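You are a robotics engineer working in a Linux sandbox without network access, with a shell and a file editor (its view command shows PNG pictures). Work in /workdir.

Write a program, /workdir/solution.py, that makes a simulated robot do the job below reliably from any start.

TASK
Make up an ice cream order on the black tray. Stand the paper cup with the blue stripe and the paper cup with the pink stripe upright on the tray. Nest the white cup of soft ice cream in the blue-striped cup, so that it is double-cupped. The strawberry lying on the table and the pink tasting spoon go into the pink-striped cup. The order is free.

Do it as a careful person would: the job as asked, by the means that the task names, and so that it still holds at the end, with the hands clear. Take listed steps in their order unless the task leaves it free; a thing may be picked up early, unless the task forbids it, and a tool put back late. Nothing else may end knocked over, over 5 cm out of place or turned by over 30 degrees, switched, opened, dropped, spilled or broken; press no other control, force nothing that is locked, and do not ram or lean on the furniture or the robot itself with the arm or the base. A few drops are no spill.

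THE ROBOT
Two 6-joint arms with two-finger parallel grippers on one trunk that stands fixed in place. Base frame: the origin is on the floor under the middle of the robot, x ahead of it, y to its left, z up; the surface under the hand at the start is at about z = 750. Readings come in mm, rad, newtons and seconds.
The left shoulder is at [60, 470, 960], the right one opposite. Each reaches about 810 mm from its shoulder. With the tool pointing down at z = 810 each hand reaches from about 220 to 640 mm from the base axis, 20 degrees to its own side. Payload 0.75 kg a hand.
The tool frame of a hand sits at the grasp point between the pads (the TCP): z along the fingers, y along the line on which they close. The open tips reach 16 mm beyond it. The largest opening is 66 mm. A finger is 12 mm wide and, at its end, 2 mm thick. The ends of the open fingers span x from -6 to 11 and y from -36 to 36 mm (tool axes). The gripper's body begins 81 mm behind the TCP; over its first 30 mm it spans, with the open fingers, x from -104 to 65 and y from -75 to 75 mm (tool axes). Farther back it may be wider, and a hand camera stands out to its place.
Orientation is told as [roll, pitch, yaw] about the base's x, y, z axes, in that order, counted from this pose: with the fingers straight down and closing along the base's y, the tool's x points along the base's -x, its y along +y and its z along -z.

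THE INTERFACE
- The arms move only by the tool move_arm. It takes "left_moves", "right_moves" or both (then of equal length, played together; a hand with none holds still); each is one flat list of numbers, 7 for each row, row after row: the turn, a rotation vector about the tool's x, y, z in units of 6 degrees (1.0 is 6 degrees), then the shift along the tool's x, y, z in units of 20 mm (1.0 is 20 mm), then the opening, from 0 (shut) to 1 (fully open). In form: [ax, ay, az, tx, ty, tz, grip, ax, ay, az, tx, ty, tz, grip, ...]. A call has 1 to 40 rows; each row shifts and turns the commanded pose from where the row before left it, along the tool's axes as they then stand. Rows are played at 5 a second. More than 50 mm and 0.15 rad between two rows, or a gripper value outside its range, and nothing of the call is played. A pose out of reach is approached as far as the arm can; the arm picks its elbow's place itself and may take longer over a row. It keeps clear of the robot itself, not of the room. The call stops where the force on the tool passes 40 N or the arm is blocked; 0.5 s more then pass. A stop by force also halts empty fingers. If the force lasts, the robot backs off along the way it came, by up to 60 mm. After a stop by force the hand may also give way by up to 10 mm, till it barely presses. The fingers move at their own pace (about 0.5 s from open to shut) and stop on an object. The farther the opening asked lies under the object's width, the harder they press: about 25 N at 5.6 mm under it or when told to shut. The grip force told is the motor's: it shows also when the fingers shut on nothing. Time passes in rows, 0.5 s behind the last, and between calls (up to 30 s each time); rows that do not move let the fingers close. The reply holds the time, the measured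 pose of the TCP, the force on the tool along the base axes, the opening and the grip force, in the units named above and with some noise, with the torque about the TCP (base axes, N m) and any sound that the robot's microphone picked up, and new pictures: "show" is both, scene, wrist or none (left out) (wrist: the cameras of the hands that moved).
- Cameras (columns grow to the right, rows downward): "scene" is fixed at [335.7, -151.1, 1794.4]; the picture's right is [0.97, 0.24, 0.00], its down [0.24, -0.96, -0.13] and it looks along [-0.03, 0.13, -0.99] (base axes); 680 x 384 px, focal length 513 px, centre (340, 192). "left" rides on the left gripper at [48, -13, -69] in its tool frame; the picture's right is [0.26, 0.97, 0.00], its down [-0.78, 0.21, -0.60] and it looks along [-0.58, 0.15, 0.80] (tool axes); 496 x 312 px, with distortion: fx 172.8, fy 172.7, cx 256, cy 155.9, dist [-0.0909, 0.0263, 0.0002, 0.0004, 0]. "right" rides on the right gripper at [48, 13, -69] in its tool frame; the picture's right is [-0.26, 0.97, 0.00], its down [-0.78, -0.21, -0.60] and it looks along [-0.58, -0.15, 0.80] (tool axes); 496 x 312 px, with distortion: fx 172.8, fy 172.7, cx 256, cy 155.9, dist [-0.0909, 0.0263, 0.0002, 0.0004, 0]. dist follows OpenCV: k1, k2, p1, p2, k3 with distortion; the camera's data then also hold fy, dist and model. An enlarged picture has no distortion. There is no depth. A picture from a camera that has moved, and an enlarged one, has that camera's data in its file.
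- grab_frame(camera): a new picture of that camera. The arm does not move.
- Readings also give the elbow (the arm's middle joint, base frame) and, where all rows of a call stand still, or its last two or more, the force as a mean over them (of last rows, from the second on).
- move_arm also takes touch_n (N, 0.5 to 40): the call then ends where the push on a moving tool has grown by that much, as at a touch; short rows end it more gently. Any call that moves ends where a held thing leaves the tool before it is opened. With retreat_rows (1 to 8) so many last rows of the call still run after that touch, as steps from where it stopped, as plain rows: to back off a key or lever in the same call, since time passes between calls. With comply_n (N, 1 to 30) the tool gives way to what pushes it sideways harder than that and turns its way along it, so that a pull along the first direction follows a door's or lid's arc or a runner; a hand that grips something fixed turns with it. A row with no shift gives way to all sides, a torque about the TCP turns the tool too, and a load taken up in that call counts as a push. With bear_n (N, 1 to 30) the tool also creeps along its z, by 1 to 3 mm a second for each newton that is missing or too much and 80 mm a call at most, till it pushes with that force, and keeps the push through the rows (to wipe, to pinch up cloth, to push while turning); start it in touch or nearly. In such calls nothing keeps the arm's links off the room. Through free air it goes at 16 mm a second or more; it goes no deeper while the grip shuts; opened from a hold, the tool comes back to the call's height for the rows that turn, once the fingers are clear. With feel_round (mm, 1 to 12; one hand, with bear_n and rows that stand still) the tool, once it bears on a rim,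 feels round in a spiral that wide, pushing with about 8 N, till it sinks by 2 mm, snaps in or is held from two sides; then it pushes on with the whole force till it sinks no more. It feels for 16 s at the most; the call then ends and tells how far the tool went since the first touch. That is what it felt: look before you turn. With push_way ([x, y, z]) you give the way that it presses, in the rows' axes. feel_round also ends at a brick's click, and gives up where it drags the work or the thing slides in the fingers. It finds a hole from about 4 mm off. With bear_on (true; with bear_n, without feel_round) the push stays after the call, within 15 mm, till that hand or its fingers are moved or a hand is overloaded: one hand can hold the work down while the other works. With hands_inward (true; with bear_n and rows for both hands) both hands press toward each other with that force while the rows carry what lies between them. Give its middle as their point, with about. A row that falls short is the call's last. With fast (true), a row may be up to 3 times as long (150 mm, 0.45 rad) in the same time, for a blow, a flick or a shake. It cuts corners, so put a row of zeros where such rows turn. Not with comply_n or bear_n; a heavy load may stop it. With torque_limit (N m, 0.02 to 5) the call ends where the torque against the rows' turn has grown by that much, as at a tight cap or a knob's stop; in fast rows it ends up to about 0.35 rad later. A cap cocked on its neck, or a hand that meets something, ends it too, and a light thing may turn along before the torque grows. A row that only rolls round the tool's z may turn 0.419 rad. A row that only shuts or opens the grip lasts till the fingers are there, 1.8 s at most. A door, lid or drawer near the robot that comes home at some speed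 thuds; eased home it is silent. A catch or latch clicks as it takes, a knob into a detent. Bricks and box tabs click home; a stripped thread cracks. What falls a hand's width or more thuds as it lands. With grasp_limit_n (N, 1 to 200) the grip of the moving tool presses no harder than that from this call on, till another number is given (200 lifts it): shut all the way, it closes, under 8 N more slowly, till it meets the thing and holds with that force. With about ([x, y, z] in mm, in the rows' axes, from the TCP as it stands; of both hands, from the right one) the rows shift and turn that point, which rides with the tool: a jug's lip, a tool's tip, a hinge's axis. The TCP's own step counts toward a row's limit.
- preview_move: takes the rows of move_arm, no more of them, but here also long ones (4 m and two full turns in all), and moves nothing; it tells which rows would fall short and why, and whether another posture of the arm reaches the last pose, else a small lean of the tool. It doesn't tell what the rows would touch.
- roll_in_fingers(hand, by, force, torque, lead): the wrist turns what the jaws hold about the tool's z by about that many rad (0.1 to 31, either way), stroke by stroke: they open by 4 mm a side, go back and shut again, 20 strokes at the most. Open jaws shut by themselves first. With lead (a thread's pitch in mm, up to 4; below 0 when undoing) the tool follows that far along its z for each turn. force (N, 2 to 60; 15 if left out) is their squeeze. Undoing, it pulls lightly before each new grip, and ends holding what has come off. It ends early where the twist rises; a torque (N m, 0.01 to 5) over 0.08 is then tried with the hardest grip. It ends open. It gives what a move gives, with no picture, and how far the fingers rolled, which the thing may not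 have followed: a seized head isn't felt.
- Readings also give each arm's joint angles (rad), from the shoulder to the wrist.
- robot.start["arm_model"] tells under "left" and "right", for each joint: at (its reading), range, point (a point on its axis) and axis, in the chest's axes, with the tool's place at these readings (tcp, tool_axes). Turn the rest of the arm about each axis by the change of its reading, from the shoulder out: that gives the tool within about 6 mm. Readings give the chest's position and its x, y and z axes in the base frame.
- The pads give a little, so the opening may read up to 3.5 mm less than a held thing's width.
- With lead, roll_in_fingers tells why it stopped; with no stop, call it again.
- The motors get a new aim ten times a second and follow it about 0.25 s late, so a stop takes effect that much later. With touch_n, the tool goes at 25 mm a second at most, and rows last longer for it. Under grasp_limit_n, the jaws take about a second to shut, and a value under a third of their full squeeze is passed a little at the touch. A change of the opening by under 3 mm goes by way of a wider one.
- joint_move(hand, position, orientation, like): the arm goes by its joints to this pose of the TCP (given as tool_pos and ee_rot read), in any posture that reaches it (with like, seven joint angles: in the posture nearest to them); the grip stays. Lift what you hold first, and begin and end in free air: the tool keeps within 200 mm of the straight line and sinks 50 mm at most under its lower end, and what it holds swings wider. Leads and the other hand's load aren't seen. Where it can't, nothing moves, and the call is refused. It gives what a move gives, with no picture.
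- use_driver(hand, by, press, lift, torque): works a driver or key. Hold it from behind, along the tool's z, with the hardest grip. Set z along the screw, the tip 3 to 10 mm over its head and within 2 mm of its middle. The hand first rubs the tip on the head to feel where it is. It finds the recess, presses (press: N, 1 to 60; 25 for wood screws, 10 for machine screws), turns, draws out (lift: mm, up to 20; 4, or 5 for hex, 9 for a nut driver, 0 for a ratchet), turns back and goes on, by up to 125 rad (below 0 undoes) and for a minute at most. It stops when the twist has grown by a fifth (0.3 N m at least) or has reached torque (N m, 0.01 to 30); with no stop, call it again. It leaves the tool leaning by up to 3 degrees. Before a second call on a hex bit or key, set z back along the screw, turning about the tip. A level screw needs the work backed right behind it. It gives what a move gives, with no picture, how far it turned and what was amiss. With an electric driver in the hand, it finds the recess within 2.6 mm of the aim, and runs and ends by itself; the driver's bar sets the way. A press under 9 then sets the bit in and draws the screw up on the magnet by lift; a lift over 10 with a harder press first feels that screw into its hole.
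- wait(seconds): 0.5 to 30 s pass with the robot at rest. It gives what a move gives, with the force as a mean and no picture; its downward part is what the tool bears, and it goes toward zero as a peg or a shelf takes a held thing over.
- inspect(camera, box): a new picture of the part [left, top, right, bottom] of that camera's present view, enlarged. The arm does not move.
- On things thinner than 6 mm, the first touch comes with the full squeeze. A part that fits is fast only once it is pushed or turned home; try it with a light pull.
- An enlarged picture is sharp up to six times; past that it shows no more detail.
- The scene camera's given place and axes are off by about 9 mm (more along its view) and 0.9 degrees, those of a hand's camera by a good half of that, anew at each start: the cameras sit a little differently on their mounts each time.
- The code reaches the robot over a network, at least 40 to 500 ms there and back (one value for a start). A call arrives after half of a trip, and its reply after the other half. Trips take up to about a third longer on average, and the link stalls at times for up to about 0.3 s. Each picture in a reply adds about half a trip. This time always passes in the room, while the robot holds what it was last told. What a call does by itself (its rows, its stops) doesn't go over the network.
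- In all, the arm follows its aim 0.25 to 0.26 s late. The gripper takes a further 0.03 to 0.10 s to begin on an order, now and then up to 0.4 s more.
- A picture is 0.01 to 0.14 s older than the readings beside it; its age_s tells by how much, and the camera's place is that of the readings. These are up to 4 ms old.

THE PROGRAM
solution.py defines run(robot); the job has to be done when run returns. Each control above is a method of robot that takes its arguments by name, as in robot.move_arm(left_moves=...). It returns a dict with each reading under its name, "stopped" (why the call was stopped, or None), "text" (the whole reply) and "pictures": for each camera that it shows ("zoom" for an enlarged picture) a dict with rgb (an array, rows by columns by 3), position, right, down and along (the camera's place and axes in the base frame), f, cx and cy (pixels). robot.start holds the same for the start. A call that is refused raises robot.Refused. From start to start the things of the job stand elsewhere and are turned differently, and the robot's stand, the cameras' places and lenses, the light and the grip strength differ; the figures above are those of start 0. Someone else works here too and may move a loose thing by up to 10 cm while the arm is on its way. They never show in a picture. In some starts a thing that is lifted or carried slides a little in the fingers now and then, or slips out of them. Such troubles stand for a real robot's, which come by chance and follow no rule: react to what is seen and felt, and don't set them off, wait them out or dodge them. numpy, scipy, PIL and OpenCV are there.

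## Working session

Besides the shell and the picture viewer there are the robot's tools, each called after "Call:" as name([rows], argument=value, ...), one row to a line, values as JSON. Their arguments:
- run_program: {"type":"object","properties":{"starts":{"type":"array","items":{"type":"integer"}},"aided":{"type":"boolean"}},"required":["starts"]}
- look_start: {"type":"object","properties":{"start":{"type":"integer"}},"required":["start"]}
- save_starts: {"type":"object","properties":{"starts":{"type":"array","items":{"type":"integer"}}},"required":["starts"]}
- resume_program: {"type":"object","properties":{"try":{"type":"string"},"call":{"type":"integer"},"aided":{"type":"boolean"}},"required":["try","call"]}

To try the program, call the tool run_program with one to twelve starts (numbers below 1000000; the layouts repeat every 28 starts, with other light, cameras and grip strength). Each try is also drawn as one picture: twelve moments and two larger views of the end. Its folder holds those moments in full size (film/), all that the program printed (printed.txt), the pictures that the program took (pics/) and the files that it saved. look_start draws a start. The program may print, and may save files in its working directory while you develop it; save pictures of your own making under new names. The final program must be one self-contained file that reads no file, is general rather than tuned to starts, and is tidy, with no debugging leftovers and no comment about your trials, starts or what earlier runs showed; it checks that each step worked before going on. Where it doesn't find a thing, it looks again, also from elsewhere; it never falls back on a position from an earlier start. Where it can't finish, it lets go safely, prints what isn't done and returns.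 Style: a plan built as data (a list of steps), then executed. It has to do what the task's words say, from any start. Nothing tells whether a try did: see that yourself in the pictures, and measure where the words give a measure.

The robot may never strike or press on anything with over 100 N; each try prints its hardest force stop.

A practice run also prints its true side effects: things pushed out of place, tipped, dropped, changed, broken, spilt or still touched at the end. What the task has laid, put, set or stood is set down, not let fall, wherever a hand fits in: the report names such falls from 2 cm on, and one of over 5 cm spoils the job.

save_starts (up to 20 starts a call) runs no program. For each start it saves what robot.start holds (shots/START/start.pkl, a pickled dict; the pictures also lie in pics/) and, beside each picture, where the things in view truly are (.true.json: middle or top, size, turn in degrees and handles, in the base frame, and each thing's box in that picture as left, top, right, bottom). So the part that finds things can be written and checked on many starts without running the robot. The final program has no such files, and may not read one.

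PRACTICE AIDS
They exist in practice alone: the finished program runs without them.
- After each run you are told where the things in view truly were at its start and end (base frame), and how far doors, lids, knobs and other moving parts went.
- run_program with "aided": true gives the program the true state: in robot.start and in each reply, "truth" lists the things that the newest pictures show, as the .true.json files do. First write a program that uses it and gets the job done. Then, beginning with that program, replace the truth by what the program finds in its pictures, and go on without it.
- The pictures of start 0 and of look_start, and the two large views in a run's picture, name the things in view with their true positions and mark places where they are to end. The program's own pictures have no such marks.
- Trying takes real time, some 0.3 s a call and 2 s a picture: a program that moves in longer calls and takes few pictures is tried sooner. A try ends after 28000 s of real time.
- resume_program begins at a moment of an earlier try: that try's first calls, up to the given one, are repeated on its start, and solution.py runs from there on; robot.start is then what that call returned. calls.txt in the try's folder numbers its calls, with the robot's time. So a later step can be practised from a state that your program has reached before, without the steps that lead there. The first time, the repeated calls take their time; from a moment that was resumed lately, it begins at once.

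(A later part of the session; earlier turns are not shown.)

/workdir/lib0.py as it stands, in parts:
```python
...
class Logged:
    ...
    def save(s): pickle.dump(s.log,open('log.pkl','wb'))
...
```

Call:
run_program(starts=[500204,949991,950020,950049,950078,950107,950136,950165,950194,950223,950252,950281])

```text
start 500204: the program ran to its end; ended at 421 s after 208 calls; force stops 0; side effects: none; picture: runs/069_start500204/film.png
truly, at the start (base frame, mm): blue striped paper cup middle [229.0, -146.0, 786.0], turned -52.0 degrees; serving tray middle [472.0, -69.0, 758.0], turned -84.0 degrees; small white ice cream cup middle [393.0, -311.0, 804.0], turned 158.0 degrees; pink striped paper cup middle [311.0, 147.0, 786.0], turned -63.0 degrees; strawberry middle [532.0, 109.0, 765.0], turned -82.0 degrees; tasting spoon middle [265.0, -45.0, 752.0], turned -153.0 degrees; marker pen middle [500.0, -320.0, 759.0], turned -85.0 degrees; data lead plug middle [578.0, -365.0, 753.0], turned -165.0 degrees
truly, at the end (base frame, mm): blue striped paper cup middle [513.0, -83.0, 790.0], turned -154.0 degrees; serving tray middle [472.0, -69.0, 758.0], turned -84.0 degrees; small white ice cream cup middle [513.0, -83.0, 832.0], turned -39.0 degrees; pink striped paper cup middle [396.0, -50.0, 790.0], turned 57.0 degrees; strawberry middle [405.0, -46.0, 776.0], turned -159.0 degrees; tasting spoon middle [404.0, -50.0, 804.0], turned -159.0 degrees; sundae bowl middle [290.0, -670.0, 773.0], turned -90.0 degrees; paper cup middle [505.0, 540.0, 786.0], turned -40.0 degrees; paper cup middle [510.0, 640.0, 786.0], turned -90.0 degrees; marker pen middle [500.0, -320.0, 759.0], turned -85.0 degrees; kitchen scale tare button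 middle [464.0, -745.0, 769.0], slid to -0.0 (shut 0.0, open 2.0); green striped paper cup middle [615.0, 540.0, 786.0], turned 160.0 degrees; sundae bowl middle [290.0, -805.0, 773.0], turned -90.0 degrees; kitchen scale middle [550.0, -690.0, 759.0], turned -90.0 degrees; data lead plug middle [578.0, -365.0, 753.0], turned -165.0 degrees; data lead plug middle [606.0, -552.0, 753.0], turned -140.0 degrees
truly, parts that move: kitchen scale tare button slides from 0 (shut) to 2 (open) mm: -0 at the start, -0 to -0 on the way, -0 at the end
Trying again: the spoon didn't end up where it should.

start 949991: the program ran to its end; ended at 408 s after 218 calls; force stops 0; side effects: none; picture: runs/069_start949991/film.png
truly, at the start (base frame, mm): blue striped paper cup middle [273.0, -148.0, 786.0], turned -89.0 degrees; serving tray middle [626.0, -100.0, 758.0], turned -90.0 degrees; small white ice cream cup middle [384.0, -116.0, 804.0], turned -75.0 degrees; pink striped paper cup middle [495.0, 199.0, 786.0], turned -133.0 degrees; strawberry middle [663.0, 150.0, 765.0], turned 78.0 degrees; tasting spoon middle [351.0, 2.0, 752.0], turned -84.0 degrees; marker pen middle [550.0, -320.0, 759.0], turned -85.0 degrees; data lead plug middle [628.0, -365.0, 753.0], turned -165.0 degrees
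truly, at the end (base frame, mm): blue striped paper cup middle [554.0, -113.0, 790.0], turned -78.0 degrees; serving tray middle [626.0, -100.0, 758.0], turned -90.0 degrees; small white ice cream cup middle [554.0, -113.0, 834.0], turned -133.0 degrees; pink striped paper cup middle [663.0, -132.0, 790.0], turned 176.0 degrees; strawberry middle [663.0, -129.0, 776.0], turned -8.0 degrees; tasting spoon middle [676.0, -138.0, 804.0], turned -160.0 degrees; sundae bowl middle [340.0, -670.0, 773.0], turned -90.0 degrees; paper cup middle [555.0, 540.0, 786.0], turned -40.0 degrees; paper cup middle [560.0, 640.0, 786.0], turned -90.0 degrees; sundae bowl middle [340.0, -805.0, 773.0], turned -90.0 degrees; kitchen scale tare button middle [514.0, -745.0, 769.0], slid to -0.0 (shut 0.0, open 2.0); marker pen middle [550.0, -320.0, 759.0], turned -85.0 degrees
truly, parts that move: kitchen scale tare button slides from 0 (shut) to 2 (open) mm: -0 at the start, -0 to -0 on the way, -0 at the end

start 950020: the program ran to its end; ended at 332 s after 191 calls; force stops 0; side effects: none; picture: runs/069_start950020/film.png
truly, at the start (base frame, mm): blue striped paper cup middle [301.0, -52.0, 786.0], turned 112.0 degrees; serving tray middle [553.0, -74.0, 758.0], turned -1.0 degrees; small white ice cream cup middle [295.0, -249.0, 804.0], turned 103.0 degrees; pink striped paper cup middle [433.0, 252.0, 786.0], turned -170.0 degrees; strawberry middle [570.0, 162.0, 765.0], turned -96.0 degrees; tasting spoon middle [305.0, 83.0, 752.0], turned -39.0 degrees; marker pen middle [500.0, -320.0, 759.0], turned -85.0 degrees; data lead plug middle [578.0, -365.0, 753.0], turned -165.0 degrees
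truly, at the end (base frame, mm): blue striped paper cup middle [547.0, -152.0, 790.0], turned 21.0 degrees; serving tray middle [553.0, -74.0, 758.0], turned -1.0 degrees; small white ice cream cup middle [547.0, -152.0, 832.0], turned 173.0 degrees; pink striped paper cup middle [525.0, 5.0, 790.0], turned 63.0 degrees; strawberry middle [521.0, 2.0, 776.0], turned 11.0 degrees; tasting spoon middle [525.0, 20.0, 805.0], turned -46.0 degrees; sundae bowl middle [290.0, -670.0, 773.0], turned -90.0 degrees; marker pen middle [500.0, -320.0, 759.0], turned -85.0 degrees; kitchen scale tare button middle [464.0, -745.0, 769.0], slid to -0.0 (shut 0.0, open 2.0); sundae bowl middle [290.0, -805.0, 773.0], turned -90.0 degrees; kitchen scale middle [550.0, -690.0, 759.0], turned -90.0 degrees; data lead plug middle [578.0, -365.0, 753.0], turned -165.0 degrees; data lead plug middle [606.0, -552.0, 753.0], turned -140.0 degrees
truly, parts that move: kitchen scale tare button slides from 0 (shut) to 2 (open) mm: -0 at the start, -0 to -0 on the way, -0 at the end

start 950049: the program ran to its end; ended at 369 s after 213 calls; force stops 0; side effects: none; picture: runs/069_start950049/film.png
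truly, at the start (base frame, mm): blue striped paper cup middle [327.0, -87.0, 786.0], turned 104.0 degrees; serving tray middle [637.0, -80.0, 758.0], turned -113.0 degrees; small white ice cream cup middle [307.0, -251.0, 804.0], turned -14.0 degrees; pink striped paper cup middle [521.0, 209.0, 786.0], turned -131.0 degrees; strawberry middle [631.0, 189.0, 765.0], turned -119.0 degrees; tasting spoon middle [297.0, 43.0, 752.0], turned -65.0 degrees; marker pen middle [550.0, -320.0, 759.0], turned -85.0 degrees
truly, at the end (base frame, mm): blue striped paper cup middle [557.0, -79.0, 790.0], turned -3.0 degrees; serving tray middle [637.0, -80.0, 758.0], turned -113.0 degrees; small white ice cream cup middle [557.0, -79.0, 831.0], turned -88.0 degrees; pink striped paper cup middle [656.0, -120.0, 790.0], turned -146.0 degrees; strawberry middle [659.0, -112.0, 772.0], turned -25.0 degrees; tasting spoon middle [649.0, -111.0, 803.0], turned -89.0 degrees; sundae bowl middle [340.0, -670.0, 773.0], turned -90.0 degrees; paper cup middle [555.0, 540.0, 786.0], turned -40.0 degrees; paper cup middle [560.0, 640.0, 786.0], turned -90.0 degrees; sundae bowl middle [340.0, -805.0, 773.0], turned -90.0 degrees; kitchen scale tare button middle [514.0, -745.0, 769.0], slid to -0.0 (shut 0.0, open 2.0); marker pen middle [550.0, -320.0, 759.0], turned -85.0 degrees
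truly, parts that move: kitchen scale tare button slides from 0 (shut) to 2 (open) mm: -0 at the start, -0 to -0 on the way, -0 at the end

start 950078: the program ran to its end; ended at 357 s after 201 calls; force stops 0; side effects: none; picture: runs/069_start950078/film.png
truly, at the start (base frame, mm): blue striped paper cup middle [275.0, -132.0, 786.0], turned -161.0 degrees; serving tray middle [547.0, -98.0, 758.0], turned -86.0 degrees; small white ice cream cup middle [361.0, -348.0, 804.0], turned -22.0 degrees; pink striped paper cup middle [409.0, 208.0, 786.0], turned 43.0 degrees; strawberry middle [532.0, 225.0, 765.0], turned -35.0 degrees; tasting spoon middle [308.0, 12.0, 752.0], turned -18.0 degrees; marker pen middle [500.0, -320.0, 759.0], turned -85.0 degrees; data lead plug middle [578.0, -365.0, 753.0], turned -165.0 degrees
truly, at the end (base frame, mm): blue striped paper cup middle [475.0, -74.0, 790.0], turned 67.0 degrees; serving tray middle [548.0, -98.0, 758.0], turned -86.0 degrees; small white ice cream cup middle [475.0, -74.0, 833.0], turned 61.0 degrees; pink striped paper cup middle [587.0, -120.0, 790.0], turned 59.0 degrees; strawberry middle [584.0, -121.0, 773.0], turned -68.0 degrees; tasting spoon middle [596.0, -132.0, 804.0], turned 80.0 degrees; sundae bowl middle [290.0, -670.0, 773.0], turned -90.0 degrees; paper cup middle [505.0, 540.0, 786.0], turned -40.0 degrees; paper cup middle [510.0, 640.0, 786.0], turned -90.0 degrees; marker pen middle [500.0, -320.0, 759.0], turned -85.0 degrees; kitchen scale tare button middle [464.0, -745.0, 769.0], slid to -0.0 (shut 0.0, open 2.0); sundae bowl middle [290.0, -805.0, 773.0], turned -90.0 degrees; green striped paper cup middle [615.0, 540.0, 786.0],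 turned 160.0 degrees; kitchen scale middle [550.0, -690.0, 759.0], turned -90.0 degrees; data lead plug middle [606.0, -552.0, 753.0], turned -140.0 degrees; data lead plug middle [578.0, -365.0, 753.0], turned -165.0 degrees
truly, parts that move: kitchen scale tare button slides from 0 (shut) to 2 (open) mm: -0 at the start, -0 to -0 on the way, -0 at the end

start 950107: the program ran to its end; ended at 322 s after 187 calls; force stops 0; side effects: none; picture: runs/069_start950107/film.png
truly, at the start (base frame, mm): blue striped paper cup middle [266.0, -76.0, 786.0], turned 17.0 degrees; serving tray middle [526.0, -23.0, 758.0], turned 178.0 degrees; small white ice cream cup middle [397.0, -220.0, 804.0], turned -126.0 degrees; pink striped paper cup middle [537.0, 237.0, 786.0], turned -98.0 degrees; strawberry middle [646.0, 112.0, 765.0], turned -6.0 degrees; tasting spoon middle [262.0, 92.0, 752.0], turned 72.0 degrees; marker pen middle [500.0, -270.0, 759.0], turned -85.0 degrees
truly, at the end (base frame, mm): blue striped paper cup middle [532.0, -99.0, 790.0], turned 143.0 degrees; serving tray middle [526.0, -23.0, 758.0], turned 178.0 degrees; small white ice cream cup middle [532.0, -99.0, 833.0], turned 164.0 degrees; pink striped paper cup middle [503.0, 53.0, 790.0], turned -126.0 degrees; strawberry middle [507.0, 57.0, 800.0], turned -16.0 degrees; tasting spoon middle [493.0, 43.0, 802.0], turned 29.0 degrees; sundae bowl middle [290.0, -620.0, 773.0], turned -90.0 degrees; sundae bowl middle [290.0, -755.0, 773.0], turned -90.0 degrees; kitchen scale tare button middle [464.0, -695.0, 769.0], slid to -0.0 (shut 0.0, open 2.0); kitchen scale middle [550.0, -640.0, 759.0], turned -90.0 degrees; marker pen middle [500.0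, -270.0, 759.0], turned -85.0 degrees; data lead plug middle [606.0, -502.0, 753.0], turned -140.0 degrees; tasting spoon middle [621.0, 453.0, 752.0], turned -89.0 degrees; dial middle [480.0, -820.0, 798.0], turned to 0.0 degrees (shut 0.0, open 355.0); data lead plug middle [578.0, -315.0, 753.0], turned -165.0 degrees
truly, parts that move: dial turns from 0 (shut) to 355 (open) degrees: 0 at the start, 0 to 0 on the way, 0 at the end; kitchen scale tare button slides from 0 (shut) to 2 (open) mm: -0 at the start, -0 to -0 on the way, -0 at the end

start 950136: the program ran to its end; ended at 364 s after 197 calls; force stops 0; side effects: none; picture: runs/069_start950136/film.png
truly, at the start (base frame, mm): blue striped paper cup middle [229.0, -146.0, 786.0], turned -52.0 degrees; serving tray middle [472.0, -69.0, 758.0], turned -84.0 degrees; small white ice cream cup middle [393.0, -311.0, 804.0], turned 158.0 degrees; pink striped paper cup middle [311.0, 147.0, 786.0], turned -63.0 degrees; strawberry middle [532.0, 109.0, 765.0], turned -82.0 degrees; tasting spoon middle [265.0, -45.0, 752.0], turned -153.0 degrees
truly, at the end (base frame, mm): blue striped paper cup middle [510.0, -86.0, 790.0], turned -157.0 degrees; serving tray middle [472.0, -69.0, 758.0], turned -84.0 degrees; small white ice cream cup middle [510.0, -86.0, 833.0], turned -89.0 degrees; pink striped paper cup middle [396.0, -50.0, 790.0], turned -167.0 degrees; strawberry middle [398.0, -44.0, 775.0], turned -157.0 degrees; tasting spoon middle [409.0, -42.0, 805.0], turned -95.0 degrees; sundae bowl middle [290.0, -670.0, 773.0], turned -90.0 degrees; paper cup middle [505.0, 540.0, 786.0], turned -40.0 degrees; paper cup middle [510.0, 640.0, 786.0], turned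 -90.0 degrees; marker pen middle [500.0, -320.0, 759.0], turned -85.0 degrees; green striped paper cup middle [615.0, 540.0, 786.0], turned 160.0 degrees; kitchen scale tare button middle [464.0, -745.0, 769.0], slid to -0.0 (shut 0.0, open 2.0); sundae bowl middle [290.0, -805.0, 773.0], turned -90.0 degrees; data lead plug middle [578.0, -365.0, 753.0], turned -165.0 degrees; kitchen scale middle [550.0, -690.0, 759.0], turned -90.0 degrees; data lead plug middle [606.0, -552.0, 753.0], turned -140.0 degrees
truly, parts that move: kitchen scale tare button slides from 0 (shut) to 2 (open) mm: -0 at the start, -0 to -0 on the way, -0 at the end
Trying again: the spoon didn't end up where it should.

start 950165: the program ran to its end; ended at 339 s after 194 calls; force stops 0; side effects: none; picture: runs/069_start950165/film.png
truly, at the start (base frame, mm): blue striped paper cup middle [246.0, -141.0, 786.0], turned -137.0 degrees; serving tray middle [526.0, -87.0, 758.0], turned 36.0 degrees; small white ice cream cup middle [312.0, -272.0, 804.0], turned -38.0 degrees; pink striped paper cup middle [373.0, 159.0, 786.0], turned -81.0 degrees; strawberry middle [493.0, 235.0, 765.0], turned 159.0 degrees; tasting spoon middle [287.0, 104.0, 752.0], turned 83.0 degrees; marker pen middle [450.0, -320.0, 759.0], turned -85.0 degrees; data lead plug middle [528.0, -365.0, 753.0], turned -165.0 degrees
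truly, at the end (base frame, mm): blue striped paper cup middle [542.0, -163.0, 790.0], turned 150.0 degrees; serving tray middle [526.0, -87.0, 758.0], turned 36.0 degrees; small white ice cream cup middle [542.0, -163.0, 833.0], turned 42.0 degrees; pink striped paper cup middle [485.0, -28.0, 790.0], turned -1.0 degrees; strawberry middle [480.0, -25.0, 773.0], turned -91.0 degrees; tasting spoon middle [486.0, -38.0, 810.0], turned -13.0 degrees; paper cup middle [455.0, 540.0, 786.0], turned -40.0 degrees; paper cup middle [460.0, 640.0, 786.0], turned -90.0 degrees; sundae bowl middle [240.0, -670.0, 773.0], turned -90.0 degrees; marker pen middle [450.0, -320.0, 759.0], turned -85.0 degrees; green striped paper cup middle [565.0, 540.0, 786.0], turned 160.0 degrees; data lead plug middle [556.0, -552.0, 753.0], turned -140.0 degrees; kitchen scale tare button middle [414.0, -745.0, 769.0], slid to -0.0 (shut 0.0, open 2.0); data lead plug middle [528.0, -365.0, 753.0], turned -165.0 degrees; kitchen scale middle [500.0, -690.0, 759.0], turned -90.0 degrees; paper cup middle [570.0, 640.0, 786.0], turned 110.0 degrees
truly, parts that move: kitchen scale tare button slides from 0 (shut) to 2 (open) mm: -0 at the start, -0 to -0 on the way, -0 at the end

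start 950194: the program ran to its end; ended at 376 s after 186 calls; force stops 0; side effects: none; picture: runs/069_start950194/film.png
truly, at the start (base frame, mm): blue striped paper cup middle [359.0, 33.0, 786.0], turned 151.0 degrees; serving tray middle [559.0, -21.0, 758.0], turned -76.0 degrees; small white ice cream cup middle [305.0, -209.0, 804.0], turned -140.0 degrees; pink striped paper cup middle [441.0, 214.0, 786.0], turned 100.0 degrees; strawberry middle [660.0, 223.0, 765.0], turned 178.0 degrees; tasting spoon middle [240.0, 46.0, 752.0], turned -163.0 degrees; marker pen middle [500.0, -270.0, 759.0], turned -85.0 degrees
truly, at the end (base frame, mm): blue striped paper cup middle [499.0, -67.0, 790.0], turned 75.0 degrees; serving tray middle [559.0, -21.0, 758.0], turned -76.0 degrees; small white ice cream cup middle [499.0, -67.0, 832.0], turned -65.0 degrees; pink striped paper cup middle [593.0, 14.0, 790.0], turned 25.0 degrees; strawberry middle [585.0, 17.0, 773.0], turned 43.0 degrees; tasting spoon middle [582.0, 10.0, 804.0], turned -20.0 degrees; sundae bowl middle [290.0, -620.0, 773.0], turned -90.0 degrees; paper cup middle [505.0, 590.0, 786.0], turned -40.0 degrees; sundae bowl middle [290.0, -755.0, 773.0], turned -90.0 degrees; kitchen scale tare button middle [464.0, -695.0, 769.0], slid to -0.0 (shut 0.0, open 2.0); paper cup middle [510.0, 690.0, 786.0], turned -90.0 degrees; kitchen scale middle [550.0, -640.0, 759.0], turned -90.0 degrees; marker pen middle [500.0, -270.0, 759.0], turned -85.0 degrees; green striped paper cup middle [615.0, 590.0, 786.0], turned 160.0 degrees; data lead plug middle [606.0, -502.0, 753.0], turned -140.0 degrees
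truly, parts that move: dial turns from 0 (shut) to 355 (open) degrees: 0 at the start, 0 to 0 on the way, 0 at the end; kitchen scale tare button slides from 0 (shut) to 2 (open) mm: -0 at the start, -0 to -0 on the way, -0 at the end

start 950223: the program ran to its end; ended at 331 s after 180 calls; force stops 0; side effects: none; picture: runs/069_start950223/film.png
truly, at the start (base frame, mm): blue striped paper cup middle [290.0, -203.0, 786.0], turned 135.0 degrees; serving tray middle [615.0, -126.0, 758.0], turned 107.0 degrees; small white ice cream cup middle [440.0, -367.0, 804.0], turned -127.0 degrees; pink striped paper cup middle [497.0, 72.0, 786.0], turned 30.0 degrees; strawberry middle [676.0, 202.0, 765.0], turned 59.0 degrees; tasting spoon middle [302.0, 119.0, 752.0], turned -158.0 degrees; marker pen middle [550.0, -320.0, 759.0], turned -85.0 degrees; data lead plug middle [628.0, -365.0, 753.0], turned -165.0 degrees
truly, at the end (base frame, mm): blue striped paper cup middle [542.0, -145.0, 790.0], turned 84.0 degrees; serving tray middle [615.0, -126.0, 758.0], turned 107.0 degrees; small white ice cream cup middle [542.0, -145.0, 833.0], turned -168.0 degrees; pink striped paper cup middle [656.0, -141.0, 790.0], turned 16.0 degrees; strawberry middle [655.0, -141.0, 773.0], turned -39.0 degrees; tasting spoon middle [645.0, -125.0, 807.0], turned 0.0 degrees; sundae bowl middle [340.0, -670.0, 773.0], turned -90.0 degrees; paper cup middle [555.0, 540.0, 786.0], turned -40.0 degrees; paper cup middle [560.0, 640.0, 786.0], turned -90.0 degrees; sundae bowl middle [340.0, -805.0, 773.0], turned -90.0 degrees; marker pen middle [550.0, -320.0, 759.0], turned -85.0 degrees; kitchen scale tare button middle [514.0, -745.0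, 769.0], slid to -0.0 (shut 0.0, open 2.0)
truly, parts that move: kitchen scale tare button slides from 0 (shut) to 2 (open) mm: -0 at the start, -0 to -0 on the way, -0 at the end; dial turns from 0 (shut) to 355 (open) degrees: 0 at the start, 0 to 0 on the way, 0 at the end

start 950252: the program ran to its end; ended at 362 s after 208 calls; force stops 0; side effects: none; picture: runs/069_start950252/film.png
truly, at the start (base frame, mm): blue striped paper cup middle [238.0, -40.0, 786.0], turned -2.0 degrees; serving tray middle [498.0, 0.0, 758.0], turned -84.0 degrees; small white ice cream cup middle [327.0, -262.0, 804.0], turned 100.0 degrees; pink striped paper cup middle [384.0, 194.0, 786.0], turned -103.0 degrees; strawberry middle [677.0, 219.0, 765.0], turned -159.0 degrees; tasting spoon middle [246.0, 86.0, 752.0], turned -174.0 degrees; marker pen middle [500.0, -270.0, 759.0], turned -85.0 degrees
truly, at the end (base frame, mm): blue striped paper cup middle [430.0, -38.0, 790.0], turned -74.0 degrees; serving tray middle [498.0, 0.0, 758.0], turned -84.0 degrees; small white ice cream cup middle [429.0, -38.0, 831.0], turned 172.0 degrees; pink striped paper cup middle [534.0, 36.0, 790.0], turned 137.0 degrees; strawberry middle [537.0, 38.0, 775.0], turned 146.0 degrees; tasting spoon middle [545.0, 41.0, 803.0], turned -113.0 degrees; sundae bowl middle [290.0, -620.0, 773.0], turned -90.0 degrees; paper cup middle [505.0, 590.0, 786.0], turned -40.0 degrees; kitchen scale tare button middle [464.0, -695.0, 769.0], slid to -0.0 (shut 0.0, open 2.0); sundae bowl middle [290.0, -755.0, 773.0], turned -90.0 degrees; paper cup middle [510.0, 690.0, 786.0], turned -90.0 degrees; kitchen scale middle [550.0, -640.0, 759.0], turned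 -90.0 degrees; green striped paper cup middle [615.0, 590.0, 786.0], turned 160.0 degrees; marker pen middle [500.0, -270.0, 759.0], turned -85.0 degrees; data lead plug middle [606.0, -502.0, 753.0], turned -140.0 degrees; dial middle [480.0, -820.0, 798.0], turned to 0.0 degrees (shut 0.0, open 355.0)
truly, parts that move: dial turns from 0 (shut) to 355 (open) degrees: 0 at the start, 0 to 0 on the way, 0 at the end; kitchen scale tare button slides from 0 (shut) to 2 (open) mm: -0 at the start, -0 to -0 on the way, -0 at the end

start 950281: the program ran to its end; ended at 348 s after 188 calls; force stops 0; side effects: none; picture: runs/069_start950281/film.png
truly, at the start (base frame, mm): blue striped paper cup middle [267.0, -94.0, 786.0], turned 31.0 degrees; serving tray middle [596.0, -36.0, 758.0], turned -99.0 degrees; small white ice cream cup middle [381.0, -78.0, 804.0], turned -139.0 degrees; pink striped paper cup middle [378.0, 265.0, 786.0], turned -86.0 degrees; strawberry middle [577.0, 183.0, 765.0], turned 175.0 degrees; tasting spoon middle [279.0, 30.0, 752.0], turned 29.0 degrees; marker pen middle [500.0, -270.0, 759.0], turned -85.0 degrees
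truly, at the end (base frame, mm): blue striped paper cup middle [625.0, -69.0, 790.0], turned -48.0 degrees; serving tray middle [596.0, -36.0, 758.0], turned -99.0 degrees; small white ice cream cup middle [625.0, -69.0, 833.0], turned -118.0 degrees; pink striped paper cup middle [524.0, -1.0, 790.0], turned 25.0 degrees; strawberry middle [522.0, 1.0, 773.0], turned -36.0 degrees; tasting spoon middle [524.0, -21.0, 807.0], turned 31.0 degrees; sundae bowl middle [290.0, -620.0, 773.0], turned -90.0 degrees; paper cup middle [505.0, 590.0, 786.0], turned -40.0 degrees; sundae bowl middle [290.0, -755.0, 773.0], turned -90.0 degrees; kitchen scale tare button middle [464.0, -695.0, 769.0], slid to -0.0 (shut 0.0, open 2.0); paper cup middle [510.0, 690.0, 786.0], turned -90.0 degrees; kitchen scale middle [550.0, -640.0, 759.0], turned -90.0 degrees; green striped paper cup middle [615.0, 590.0, 786.0], turned 160.0 degrees; marker pen middle [500.0, -270.0, 759.0], turned -85.0 degrees; data lead plug middle [606.0, -502.0, 753.0], turned -140.0 degrees; dial middle [480.0, -820.0, 798.0], turned to 0.0 degrees (shut 0.0, open 355.0)
truly, parts that move: kitchen scale tare button slides from 0 (shut) to 2 (open) mm: -0 at the start, -0 to -0 on the way, -0 at the end; dial turns from 0 (shut) to 355 (open) degrees: 0 at the start, 0 to 0 on the way, 0 at the end
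```

```bash
cd /workdir; cmp solution.py clean_v11.py && echo same; wc -l solution.py; python3 -m py_compile solution.py && echo compiles; grep -nE "open\(|pickle|np\.load|imread|imwrite|truth|\.save\(" solution.py | head; ls -dt */ | head -20
```

```text
same
1955 solution.py
compiles
__pycache__/
runs/
src_v11/
shots/
src_v10/
src_v9/
src_v8/
src_v7/
kin/
src_v6/
w/
src_v5/
src/
src_v4/
src_v3/
src_v2/
src_v1/
pics/
start0/
```

```bash
cd /workdir; ls runs | tail -5; for r in runs/067* runs/068* runs/069*; do echo "== $r"; ls $r | head -30; done; grep -rl "didn't end up" runs/067* runs/068* runs/069* --include=printed.txt
```

```text
069_start950165
069_start950194
069_start950223
069_start950252
069_start950281
== runs/067_start30005
calls.txt
film
film.png
pics
printed.txt
solution.py
== runs/067_start700030
calls.txt
film
film.png
pics
printed.txt
solution.py
== runs/067_start800001
calls.txt
film
film.png
pics
printed.txt
solution.py
== runs/067_start800030
calls.txt
film
film.png
pics
printed.txt
solution.py
== runs/067_start800059
calls.txt
film
film.png
pics
printed.txt
solution.py
== runs/067_start800088
calls.txt
film
film.png
pics
printed.txt
solution.py
== runs/067_start800117
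calls.txt
film
film.png
pics
printed.txt
solution.py
== runs/067_start800146
calls.txt
film
film.png
pics
printed.txt
solution.py
== runs/067_start800175
calls.txt
film
film.png
pics
printed.txt
solution.py
== runs/067_start800204
calls.txt
film
film.png
pics
printed.txt
solution.py
== runs/067_start800233
calls.txt
film
film.png
pics
printed.txt
solution.py
== runs/067_start800262
calls.txt
film
film.png
pics
printed.txt
solution.py
== runs/068_start900027
calls.txt
film
film.png
pics
printed.txt
solution.py
== runs/068_start900056
calls.txt
film
film.png
pics
printed.txt
solution.py
== runs/068_start900085
calls.txt
film
film.png
pics
printed.txt
solution.py
== runs/068_start900114
calls.txt
film
film.png
pics
printed.txt
solution.py
== runs/068_start900143
calls.txt
film
film.png
pics
printed.txt
solution.py
== runs/068_start900172
calls.txt
film
film.png
pics
printed.txt
solution.py
== runs/068_start900201
calls.txt
film
film.png
pics
printed.txt
solution.py
== runs/068_start900230
calls.txt
film
film.png
pics
printed.txt
solution.py
== runs/068_start900259
calls.txt
film
film.png
pics
printed.txt
solution.py
== runs/068_start900288
calls.txt
film
film.png
pics
printed.txt
solution.py
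== runs/068_start900317
calls.txt
film
film.png
pics
printed.txt
solution.py
== runs/068_start900346
calls.txt
film
film.png
pics
printed.txt
solution.py
== runs/069_start500204
calls.txt
film
film.png
pics
printed.txt
solution.py
== runs/069_start949991
calls.txt
film
film.png
pics
printed.txt
solution.py
== runs/069_start950020
calls.txt
film
film.png
pics
printed.txt
solution.py
== runs/069_start950049
calls.txt
film
film.png
pics
printed.txt
solution.py
== runs/069_start950078
calls.txt
film
film.png
pics
printed.txt
solution.py
== runs/069_start950107
calls.txt
film
film.png
pics
printed.txt
solution.py
== runs/069_start950136
calls.txt
film
film.png
pics
printed.txt
solution.py
== runs/069_start950165
calls.txt
film
film.png
pics
printed.txt
solution.py
== runs/069_start950194
calls.txt
film
film.png
pics
printed.txt
solution.py
== runs/069_start950223
calls.txt
film
film.png
pics
printed.txt
solution.py
== runs/069_start950252
calls.txt
film
film.png
pics
printed.txt
solution.py
== runs/069_start950281
calls.txt
film
film.png
pics
printed.txt
solution.py
runs/067_start800233/printed.txt
runs/069_start500204/printed.txt
runs/069_start950136/printed.txt
```

```bash
cd /workdir; for r in 067_start800233 069_start500204 069_start950136 068_start900346; do echo "== $r"; cat runs/$r/printed.txt; ls runs/$r/pics | grep png | tr '\n' ' '; echo; done; grep -n "end up" solution.py
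```

```text
== 067_start800233
Trying again: the spoon didn't end up where it should.
000_left.png 000_right.png 000_scene.png 003_scene.png 004_zoom.png 007_left.png 011_right.png 017_right.png 019_right.png 031_scene.png 034_right.png 036_right.png 039_right.png 042_right.png 052_scene.png 053_zoom.png 056_left.png 057_zoom.png 061_right.png 068_left.png 070_left.png 076_scene.png 079_left.png 081_left.png 083_left.png 085_left.png 088_left.png 090_left.png 092_left.png 100_left.png 105_left.png 107_left.png 110_left.png 112_left.png 114_left.png 120_left.png 121_scene.png 123_left.png 125_left.png 126_scene.png 136_left.png 142_right.png 144_right.png 149_right.png 150_scene.png 152_right.png 153_scene.png 162_right.png 167_right.png 169_right.png 171_right.png 173_right.png 176_right.png 178_right.png 180_right.png 182_right.png 188_right.png 189_scene.png 191_right.png 195_right.png 197_right.png 207_right.png 211_right.png 213_scene.png 215_left.png 217_left.png 218_zoom.png 222_right.png 224_right.png 
== 069_start500204
Trying again: the spoon didn't end up where it should.
000_left.png 000_right.png 000_scene.png 003_scene.png 004_zoom.png 007_left.png 009_left.png 014_right.png 016_right.png 022_right.png 024_right.png 034_scene.png 037_right.png 040_right.png 043_right.png 046_right.png 055_scene.png 056_zoom.png 059_left.png 061_left.png 062_zoom.png 067_right.png 069_right.png 077_left.png 079_left.png 086_scene.png 088_left.png 091_left.png 093_left.png 095_left.png 097_left.png 099_left.png 108_left.png 112_left.png 115_left.png 117_left.png 119_left.png 121_left.png 127_left.png 128_scene.png 130_left.png 131_scene.png 138_left.png 144_right.png 146_right.png 153_right.png 154_scene.png 157_right.png 158_scene.png 164_right.png 169_right.png 171_right.png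 173_right.png 175_right.png 177_right.png 179_right.png 181_right.png 184_right.png 189_right.png 190_scene.png 192_right.png 197_right.png 202_right.png 203_right.png 206_right.png 210_right.png 211_right.png 218_right.png 221_right.png 223_scene.png 225_left.png 227_left.png 229_left.png 231_left.png 235_right.png 237_right.png 239_right.png 240_zoom.png 
== 069_start950136
Trying again: the spoon didn't end up where it should.
000_left.png 000_right.png 000_scene.png 003_scene.png 004_zoom.png 007_left.png 009_left.png 013_right.png 016_right.png 021_right.png 023_right.png 037_scene.png 040_right.png 043_right.png 046_right.png 049_right.png 058_scene.png 059_zoom.png 062_left.png 064_left.png 065_zoom.png 069_right.png 072_right.png 078_left.png 081_left.png 087_scene.png 089_left.png 092_left.png 094_left.png 096_left.png 098_left.png 100_left.png 103_left.png 110_left.png 114_left.png 117_left.png 119_left.png 121_left.png 123_left.png 129_left.png 130_scene.png 132_left.png 133_scene.png 139_left.png 145_right.png 149_right.png 154_right.png 155_scene.png 157_right.png 158_scene.png 165_right.png 170_right.png 172_right.png 174_right.png 176_right.png 178_right.png 180_right.png 182_right.png 185_right.png 190_right.png 191_scene.png 193_right.png 198_right.png 201_right.png 202_right.png 210_right.png 214_right.png 216_scene.png 218_left.png 221_right.png 224_right.png 226_right.png 227_zoom.png 
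== 068_start900346
Trying again: the spoon slipped from the left hand.
000_left.png 000_right.png 000_scene.png 003_scene.png 004_zoom.png 007_left.png 009_left.png 012_left.png 016_right.png 023_left.png 025_left.png 035_scene.png 044_scene.png 045_zoom.png 048_left.png 050_left.png 053_left.png 058_left.png 060_left.png 070_scene.png 073_left.png 075_left.png 078_left.png 081_left.png 090_left.png 095_left.png 098_left.png 103_scene.png 105_left.png 108_left.png 110_left.png 112_left.png 114_left.png 116_left.png 123_left.png 128_left.png 130_left.png 132_left.png 134_left.png 137_left.png 139_left.png 144_left.png 145_scene.png 147_left.png 149_left.png 150_scene.png 156_left.png 162_right.png 166_right.png 172_right.png 173_scene.png 175_right.png 176_scene.png 182_right.png 187_right.png 189_right.png 191_right.png 193_right.png 195_right.png 197_right.png 199_right.png 201_right.png 207_right.png 208_scene.png 210_right.png 214_right.png 215_right.png 218_right.png 220_right.png 221_right.png 231_right.png 234_right.png 236_scene.png 238_left.png 240_left.png 241_zoom.png 245_right.png 247_right.png 
1891:            raise Trouble(f"the {thing.name} didn't end up where it should")
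```

View /workdir/runs/069_start950136/film.png

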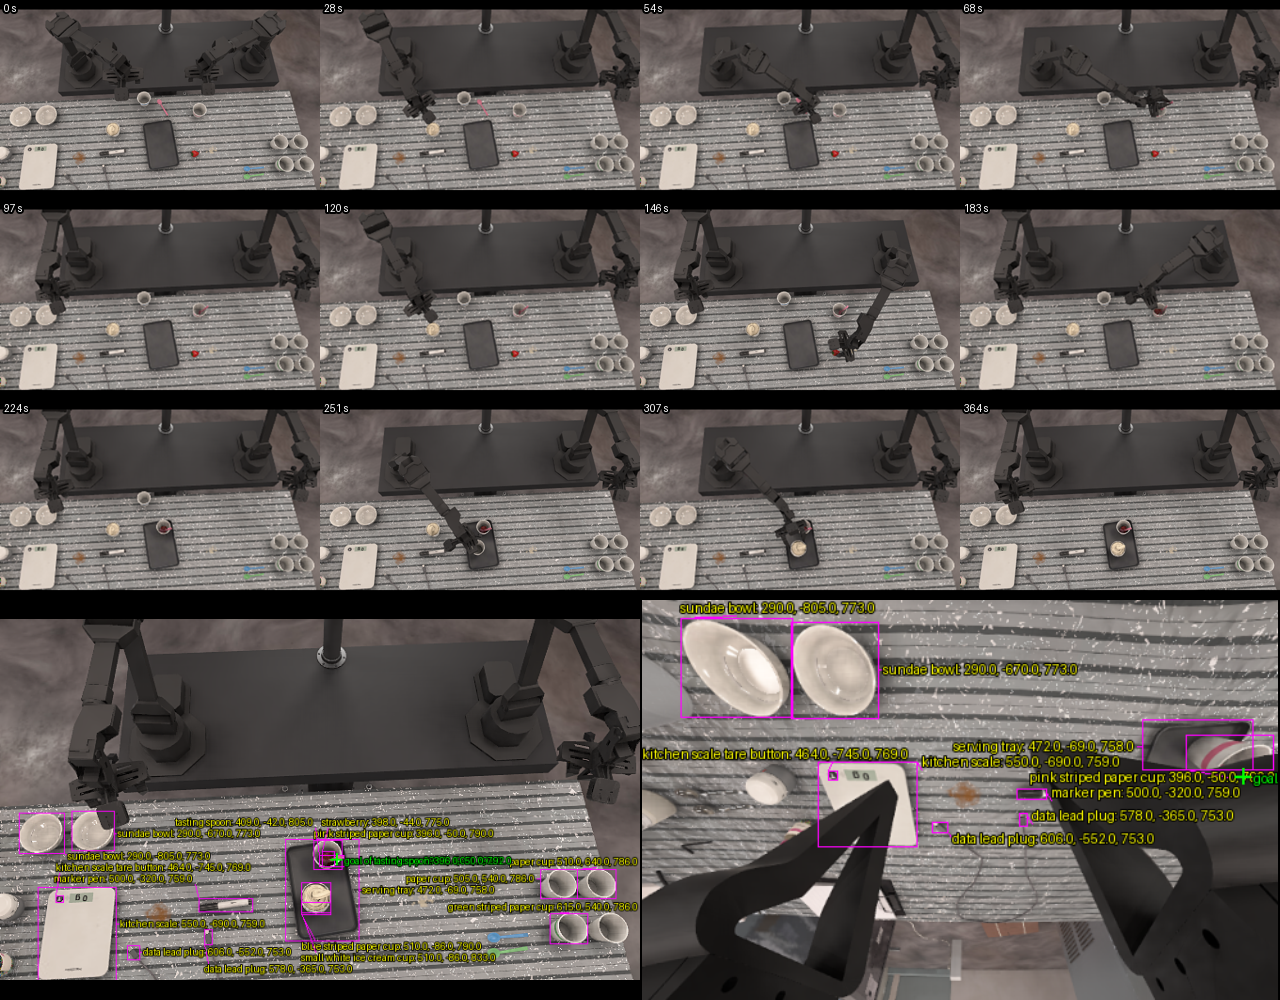

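```bash
cd /workdir; sed -n 1860,1955p solution.py; python3 - <<'E'
from PIL import Image, ImageDraw
rows=[('067_start800233',['042_right','052_scene','053_zoom','057_zoom']),('069_start500204',['046_right','055_scene','056_zoom','062_zoom']),('069_start950136',['049_right','058_scene','059_zoom','065_zoom'])]
W,H=420,300
im=Image.new('RGB',(W*4,H*3))
d=ImageDraw.Draw(im)
for i,(r,ps) in enumerate(rows):
    for j,p in enumerate(ps):
        a=Image.open(f'runs/{r}/pics/{p}.png').convert('RGB'); a.thumbnail((W,H)); im.paste(a,(j*W,i*H)); d.text((j*W+4,i*H+4),r+' '+p,fill=(255,255,0))
im.save('w/spoon_checks.png')
E
for r in 067_start800233 069_start500204 069_start950136; do echo == $r; sed -n 44,72p runs/$r/calls.txt | cut -c1-140; done
```

```text
                    break
            if arrived and (self.in_place(arm, thing) or unmoved):
                pose = pose._replace(tcp=pose.tcp + thing.place - aimed_at)
                self.way_back = pose.tcp + pose.way_in, pose.axes
                arm.settle(*self.way_back, 3, 2)
                arm.line(pose.tcp, pose.axes, 9)
                arm.settle(pose.tcp, pose.axes, 1.5, 3)
                return best._replace(pose=pose)
        raise Trouble(f"the {thing.name} can't be seen in its place")

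    def go_out(self, arm, pose):
        self.way_back = pose.tcp + pose.way_out, pose.axes
        arm.line(*self.way_back, 10)
        arm.settle(*self.way_back, 6, 2)
        self.way_back = None

    def carry_out(self, step):
        world, arm = self.world, self.arms[step.side]
        thing, target = world[step.thing], world[step.target]
        self.take_turn(arm)
        arm.free_width = thing.open_width
        arm.open_to(thing.open_width)
        pick = self.close_in(arm, thing, lambda: best_pick(world, arm, step, 0.7))
        thing.grasp(arm, pick.grip)
        arm.held, arm.grip = thing, pick.grip
        self.go_out(arm, pick.pose)
        self.check_hold(arm)
        self.glance(but=thing)
        placing = self.put_down(arm, step)
        world.note_move(thing, target, arm.grip, pick.pose, placing)
        if not (self.look_at(arm, thing, *arm.pose) and thing.stands and thing.holder is target):
            raise Trouble(f"the {thing.name} didn't end up where it should")

    def check_hold(self, arm):
        if arm.held and not arm.holds():
            raise Trouble(f"the {arm.held.name} isn't in the {arm.side} hand")

    def put_down(self, arm, step):
        thing, target = arm.held, self.world[step.target]
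        arm.free_width = thing.width_to_let_go(arm.opening, target)
        pose = self.close_in(arm, target, lambda: best_placing(self.world, arm, step, arm.grip, arm.q)).pose
        arm.held, self.way_back = None, (pose.tcp + pose.way_out, pose.axes)
        thing.release(arm, target)
        self.go_out(arm, pose)
        return pose

    def set_aside(self, arm):
        """Backs out, and sets down on the table what the hand still holds."""
        if arm.held and not arm.holds():
            arm.held = None
        if not arm.held:
            arm.open_to(arm.free_width)
        if self.way_back:
            way_back, self.way_back = self.way_back, None
            arm.line(*way_back, 10)
        if arm.held:
            for spot in free_spots(self.world, arm.held, arm.pose[0]):
                step = Step(arm.side, arm.held.name, "table", spot)
                cost, pose, *_ = best_placing(self.world, arm, step, arm.grip, arm.q)
                if cost < 9 and route(self.world, arm, pose.tcp + pose.way_in, pose.axes) is not None:
                    self.put_down(arm, step)
                    break

    def let_go(self):
        """After trouble: frees the hand and raises it clear. Tells whether the hand is free."""
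        arm = self.busy
        for _ in range(3 if arm else 0):
            try:
                self.set_aside(arm)
                tcp, axes = arm.pose
                arm.line(np.append(tcp[:2], max(tcp[2], TABLE + 150)), axes, 15)
                break
            except Trouble as trouble:
                print(f"While letting go: {trouble}.")
        return not (arm and arm.held)


def run(robot):
    worker, failures = Worker(robot), Counter()
    for _ in range(12):
        step = None
        try:
            worker.survey()
            plan = build_plan(worker.world, worker.arms, [job for job in jobs_left(worker.world) if failures[job] < 4])
            if not plan:
                worker.take_turn(None)
                break
            for step in plan:
                worker.carry_out(step)
        except Trouble as trouble:
            print(f"Trying again: {trouble}.")
            failures[step and step.thing] += 1
            if not worker.let_go():
                break
    for job in jobs_left(worker.world):
        print(f"Not done: the {job} is not in its place ({JOBS[job]}).")
== 067_start800233
44 106.3 s move_arm
45 110.0 s move_arm
46 111.0 s move_arm
47 115.9 s move_arm
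48 116.9 s move_arm
49 118.8 s move_arm
50 125.9 s move_arm
51 126.8 s move_arm
52 129.0 s move_arm
53 130.0 s move_arm
54 132.0 s move_arm
55 132.9 s move_arm
56 135.8 s move_arm
57 137.3 s move_arm
58 137.6 s grab_frame
59 145.6 s move_arm
60 146.6 s move_arm
61 148.6 s move_arm
62 149.5 s move_arm
63 150.6 s move_arm
64 151.6 s move_arm
65 152.7 s move_arm
66 153.7 s move_arm
67 154.8 s move_arm
68 155.9 s move_arm
69 157.2 s move_arm
70 158.1 s move_arm
71 159.3 s move_arm
72 160.2 s move_arm
== 069_start500204
44 103.7 s move_arm
45 104.6 s move_arm
46 107.7 s move_arm
47 108.7 s move_arm
48 109.2 s inspect
49 114.9 s move_arm
50 118.9 s move_arm
51 120.0 s move_arm
52 125.0 s move_arm
53 125.9 s move_arm
54 132.7 s move_arm
55 133.7 s move_arm
56 135.7 s move_arm
57 142.5 s move_arm
58 143.4 s move_arm
59 145.4 s move_arm
60 146.3 s move_arm
61 148.5 s move_arm
62 149.4 s move_arm
63 150.4 s move_arm
64 153.3 s move_arm
65 154.9 s move_arm
66 155.2 s grab_frame
67 161.7 s move_arm
68 162.7 s move_arm
69 164.7 s move_arm
70 165.6 s move_arm
71 166.8 s move_arm
72 167.8 s move_arm
== 069_start950136
44 96.7 s move_arm
45 96.8 s grab_frame
46 99.9 s inspect
47 103.7 s move_arm
48 104.5 s move_arm
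49 107.5 s move_arm
50 108.4 s move_arm
51 108.9 s inspect
52 113.2 s move_arm
53 117.0 s move_arm
54 117.8 s move_arm
55 120.3 s move_arm
56 121.2 s move_arm
57 125.7 s move_arm
58 126.5 s move_arm
59 128.4 s move_arm
60 134.8 s move_arm
61 135.8 s move_arm
62 137.9 s move_arm
63 138.7 s move_arm
64 140.7 s move_arm
65 141.5 s move_arm
66 144.6 s move_arm
67 146.1 s move_arm
68 146.3 s grab_frame
69 152.8 s move_arm
70 153.6 s move_arm
71 155.3 s move_arm
72 156.1 s move_arm
```

View /workdir/w/spoon_checks.png

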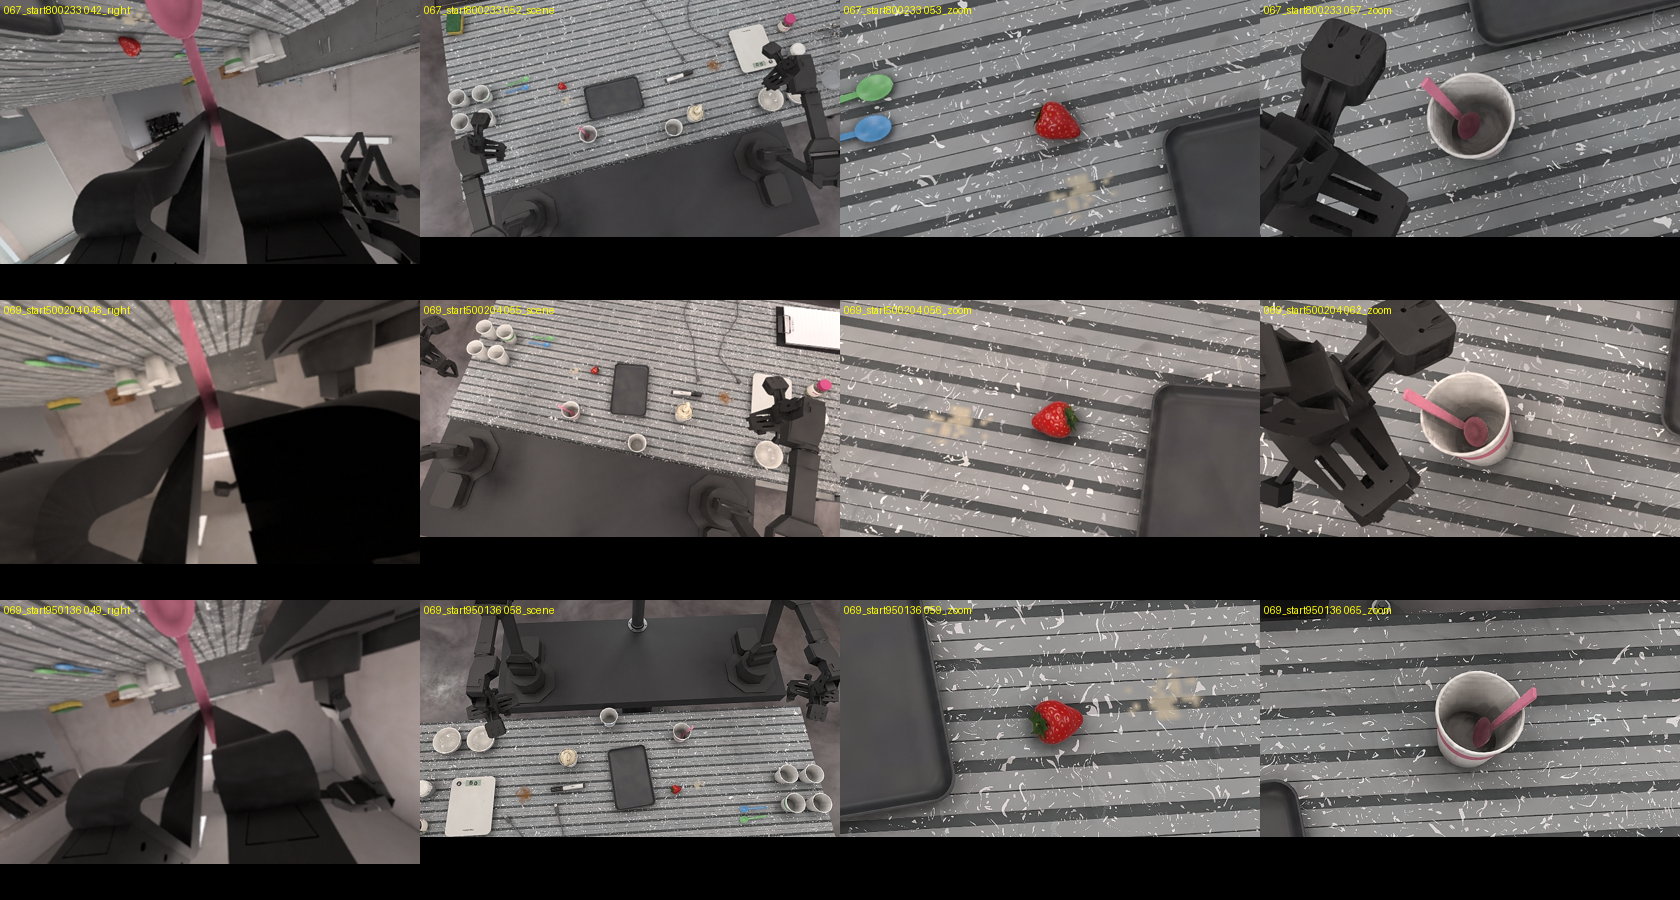

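```bash
cd /workdir; grep -n "def look_at" -A42 solution.py; sed -n 30,47p runs/069_start950136/calls.txt | cut -c1-200; echo; sed -n 60,90p runs/068_start900346/calls.txt | head -0; ls runs/068_start900346/film
```

```text
1733:    def look_at(self, arm, thing, tcp, axes, slant=None):
1734-        """Finds a thing anew with the hand camera, from near a pose and else from farther off. Till then
1735-        the hand keeps clear of wherever the thing may have been moved to."""
1736-        for distance in (130, 230, 320):
1737-            thing.leeway = MOVED_AT_MOST * (thing.holder is self.world["table"] or not arm.held and isinstance(thing, Cup))
1738-            pose = vantage(self.world, arm, thing, tcp, axes, slant or thing.slant, distance)
1739-            path = pose and route(self.world, arm, pose.tcp, pose.axes)
1740-            thing.leeway = 0.0
1741-            if path is not None:
1742-                arm.follow(path)
1743-                if thing.sight(arm.look(self.stripe_offset), self.world, thing.place, MOVED_AT_MOST + 15):
1744-                    return True
1745-        return False
1746-
1747-    def glance(self, but):
1748-        """Notes from the scene camera where the things on the table are now."""
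1749-        view, world = self.scene(), self.world
1750-        for thing in world.values():
1751-            if thing.stands and thing is not but and thing.holder is world["table"]:
1752-                thing.sight(view, world, thing.place, MOVED_AT_MOST + 15)
1753-
1754-    def align(self, arm, view):
1755-        """Brings the arm's y, which the stripes don't tell, into line with that of the cups already found."""
1756-        for kind in ("empty", "full"):
1757-            misses = [cup.place[1] - foot[1] for cup in self.world.cups()
1758-                      if cup.stands and cup.kind == kind and view.grain(cup.place) < 4.5
1759-                      for foot, _ in cup.sightings(view, cup.place, 22, cup.place[2])[:1] if abs(cup.place[0] - foot[0]) < 8]
1760-            if misses:
1761-                arm.shift[1] += np.median(misses)
1762-                view.place[1] += np.median(misses)
1763-                return
1764-
1765-    def survey(self):
1766-        """Finds all things afresh: with the scene camera, then with the hand cameras from more and more places."""
1767-        self.take_turn(None)
1768-        self.world = world = World()
1769-        view = self.scene()
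1770-        world.take_in(view)
1771-        berry = world["strawberry"]
1772-        if berry.place is not None and not isinstance(berry.holder, Cup):
1773-            berry.sight(self.enlarged(berry.place), world, berry.place, 30)
1774-        for number, station in enumerate(OVERLOOKS):
1775-            for arm in self.arms.values():
30 56.0 s grab_frame
31 62.7 s move_arm
32 63.6 s move_arm
33 68.4 s move_arm
34 69.2 s move_arm
35 74.0 s move_arm
36 74.9 s move_arm
37 79.7 s move_arm
38 80.6 s move_arm
39 83.3 s move_arm
40 84.2 s move_arm
41 86.0 s move_arm
42 87.8 s move_arm
43 89.2 s move_arm
44 96.7 s move_arm
45 96.8 s grab_frame
46 99.9 s inspect
47 103.7 s move_arm

00_0s.png
01_24s.png
02_54s.png
03_72s.png
04_100s.png
05_122s.png
06_146s.png
07_185s.png
08_225s.png
09_268s.png
10_327s.png
11_390s.png
```

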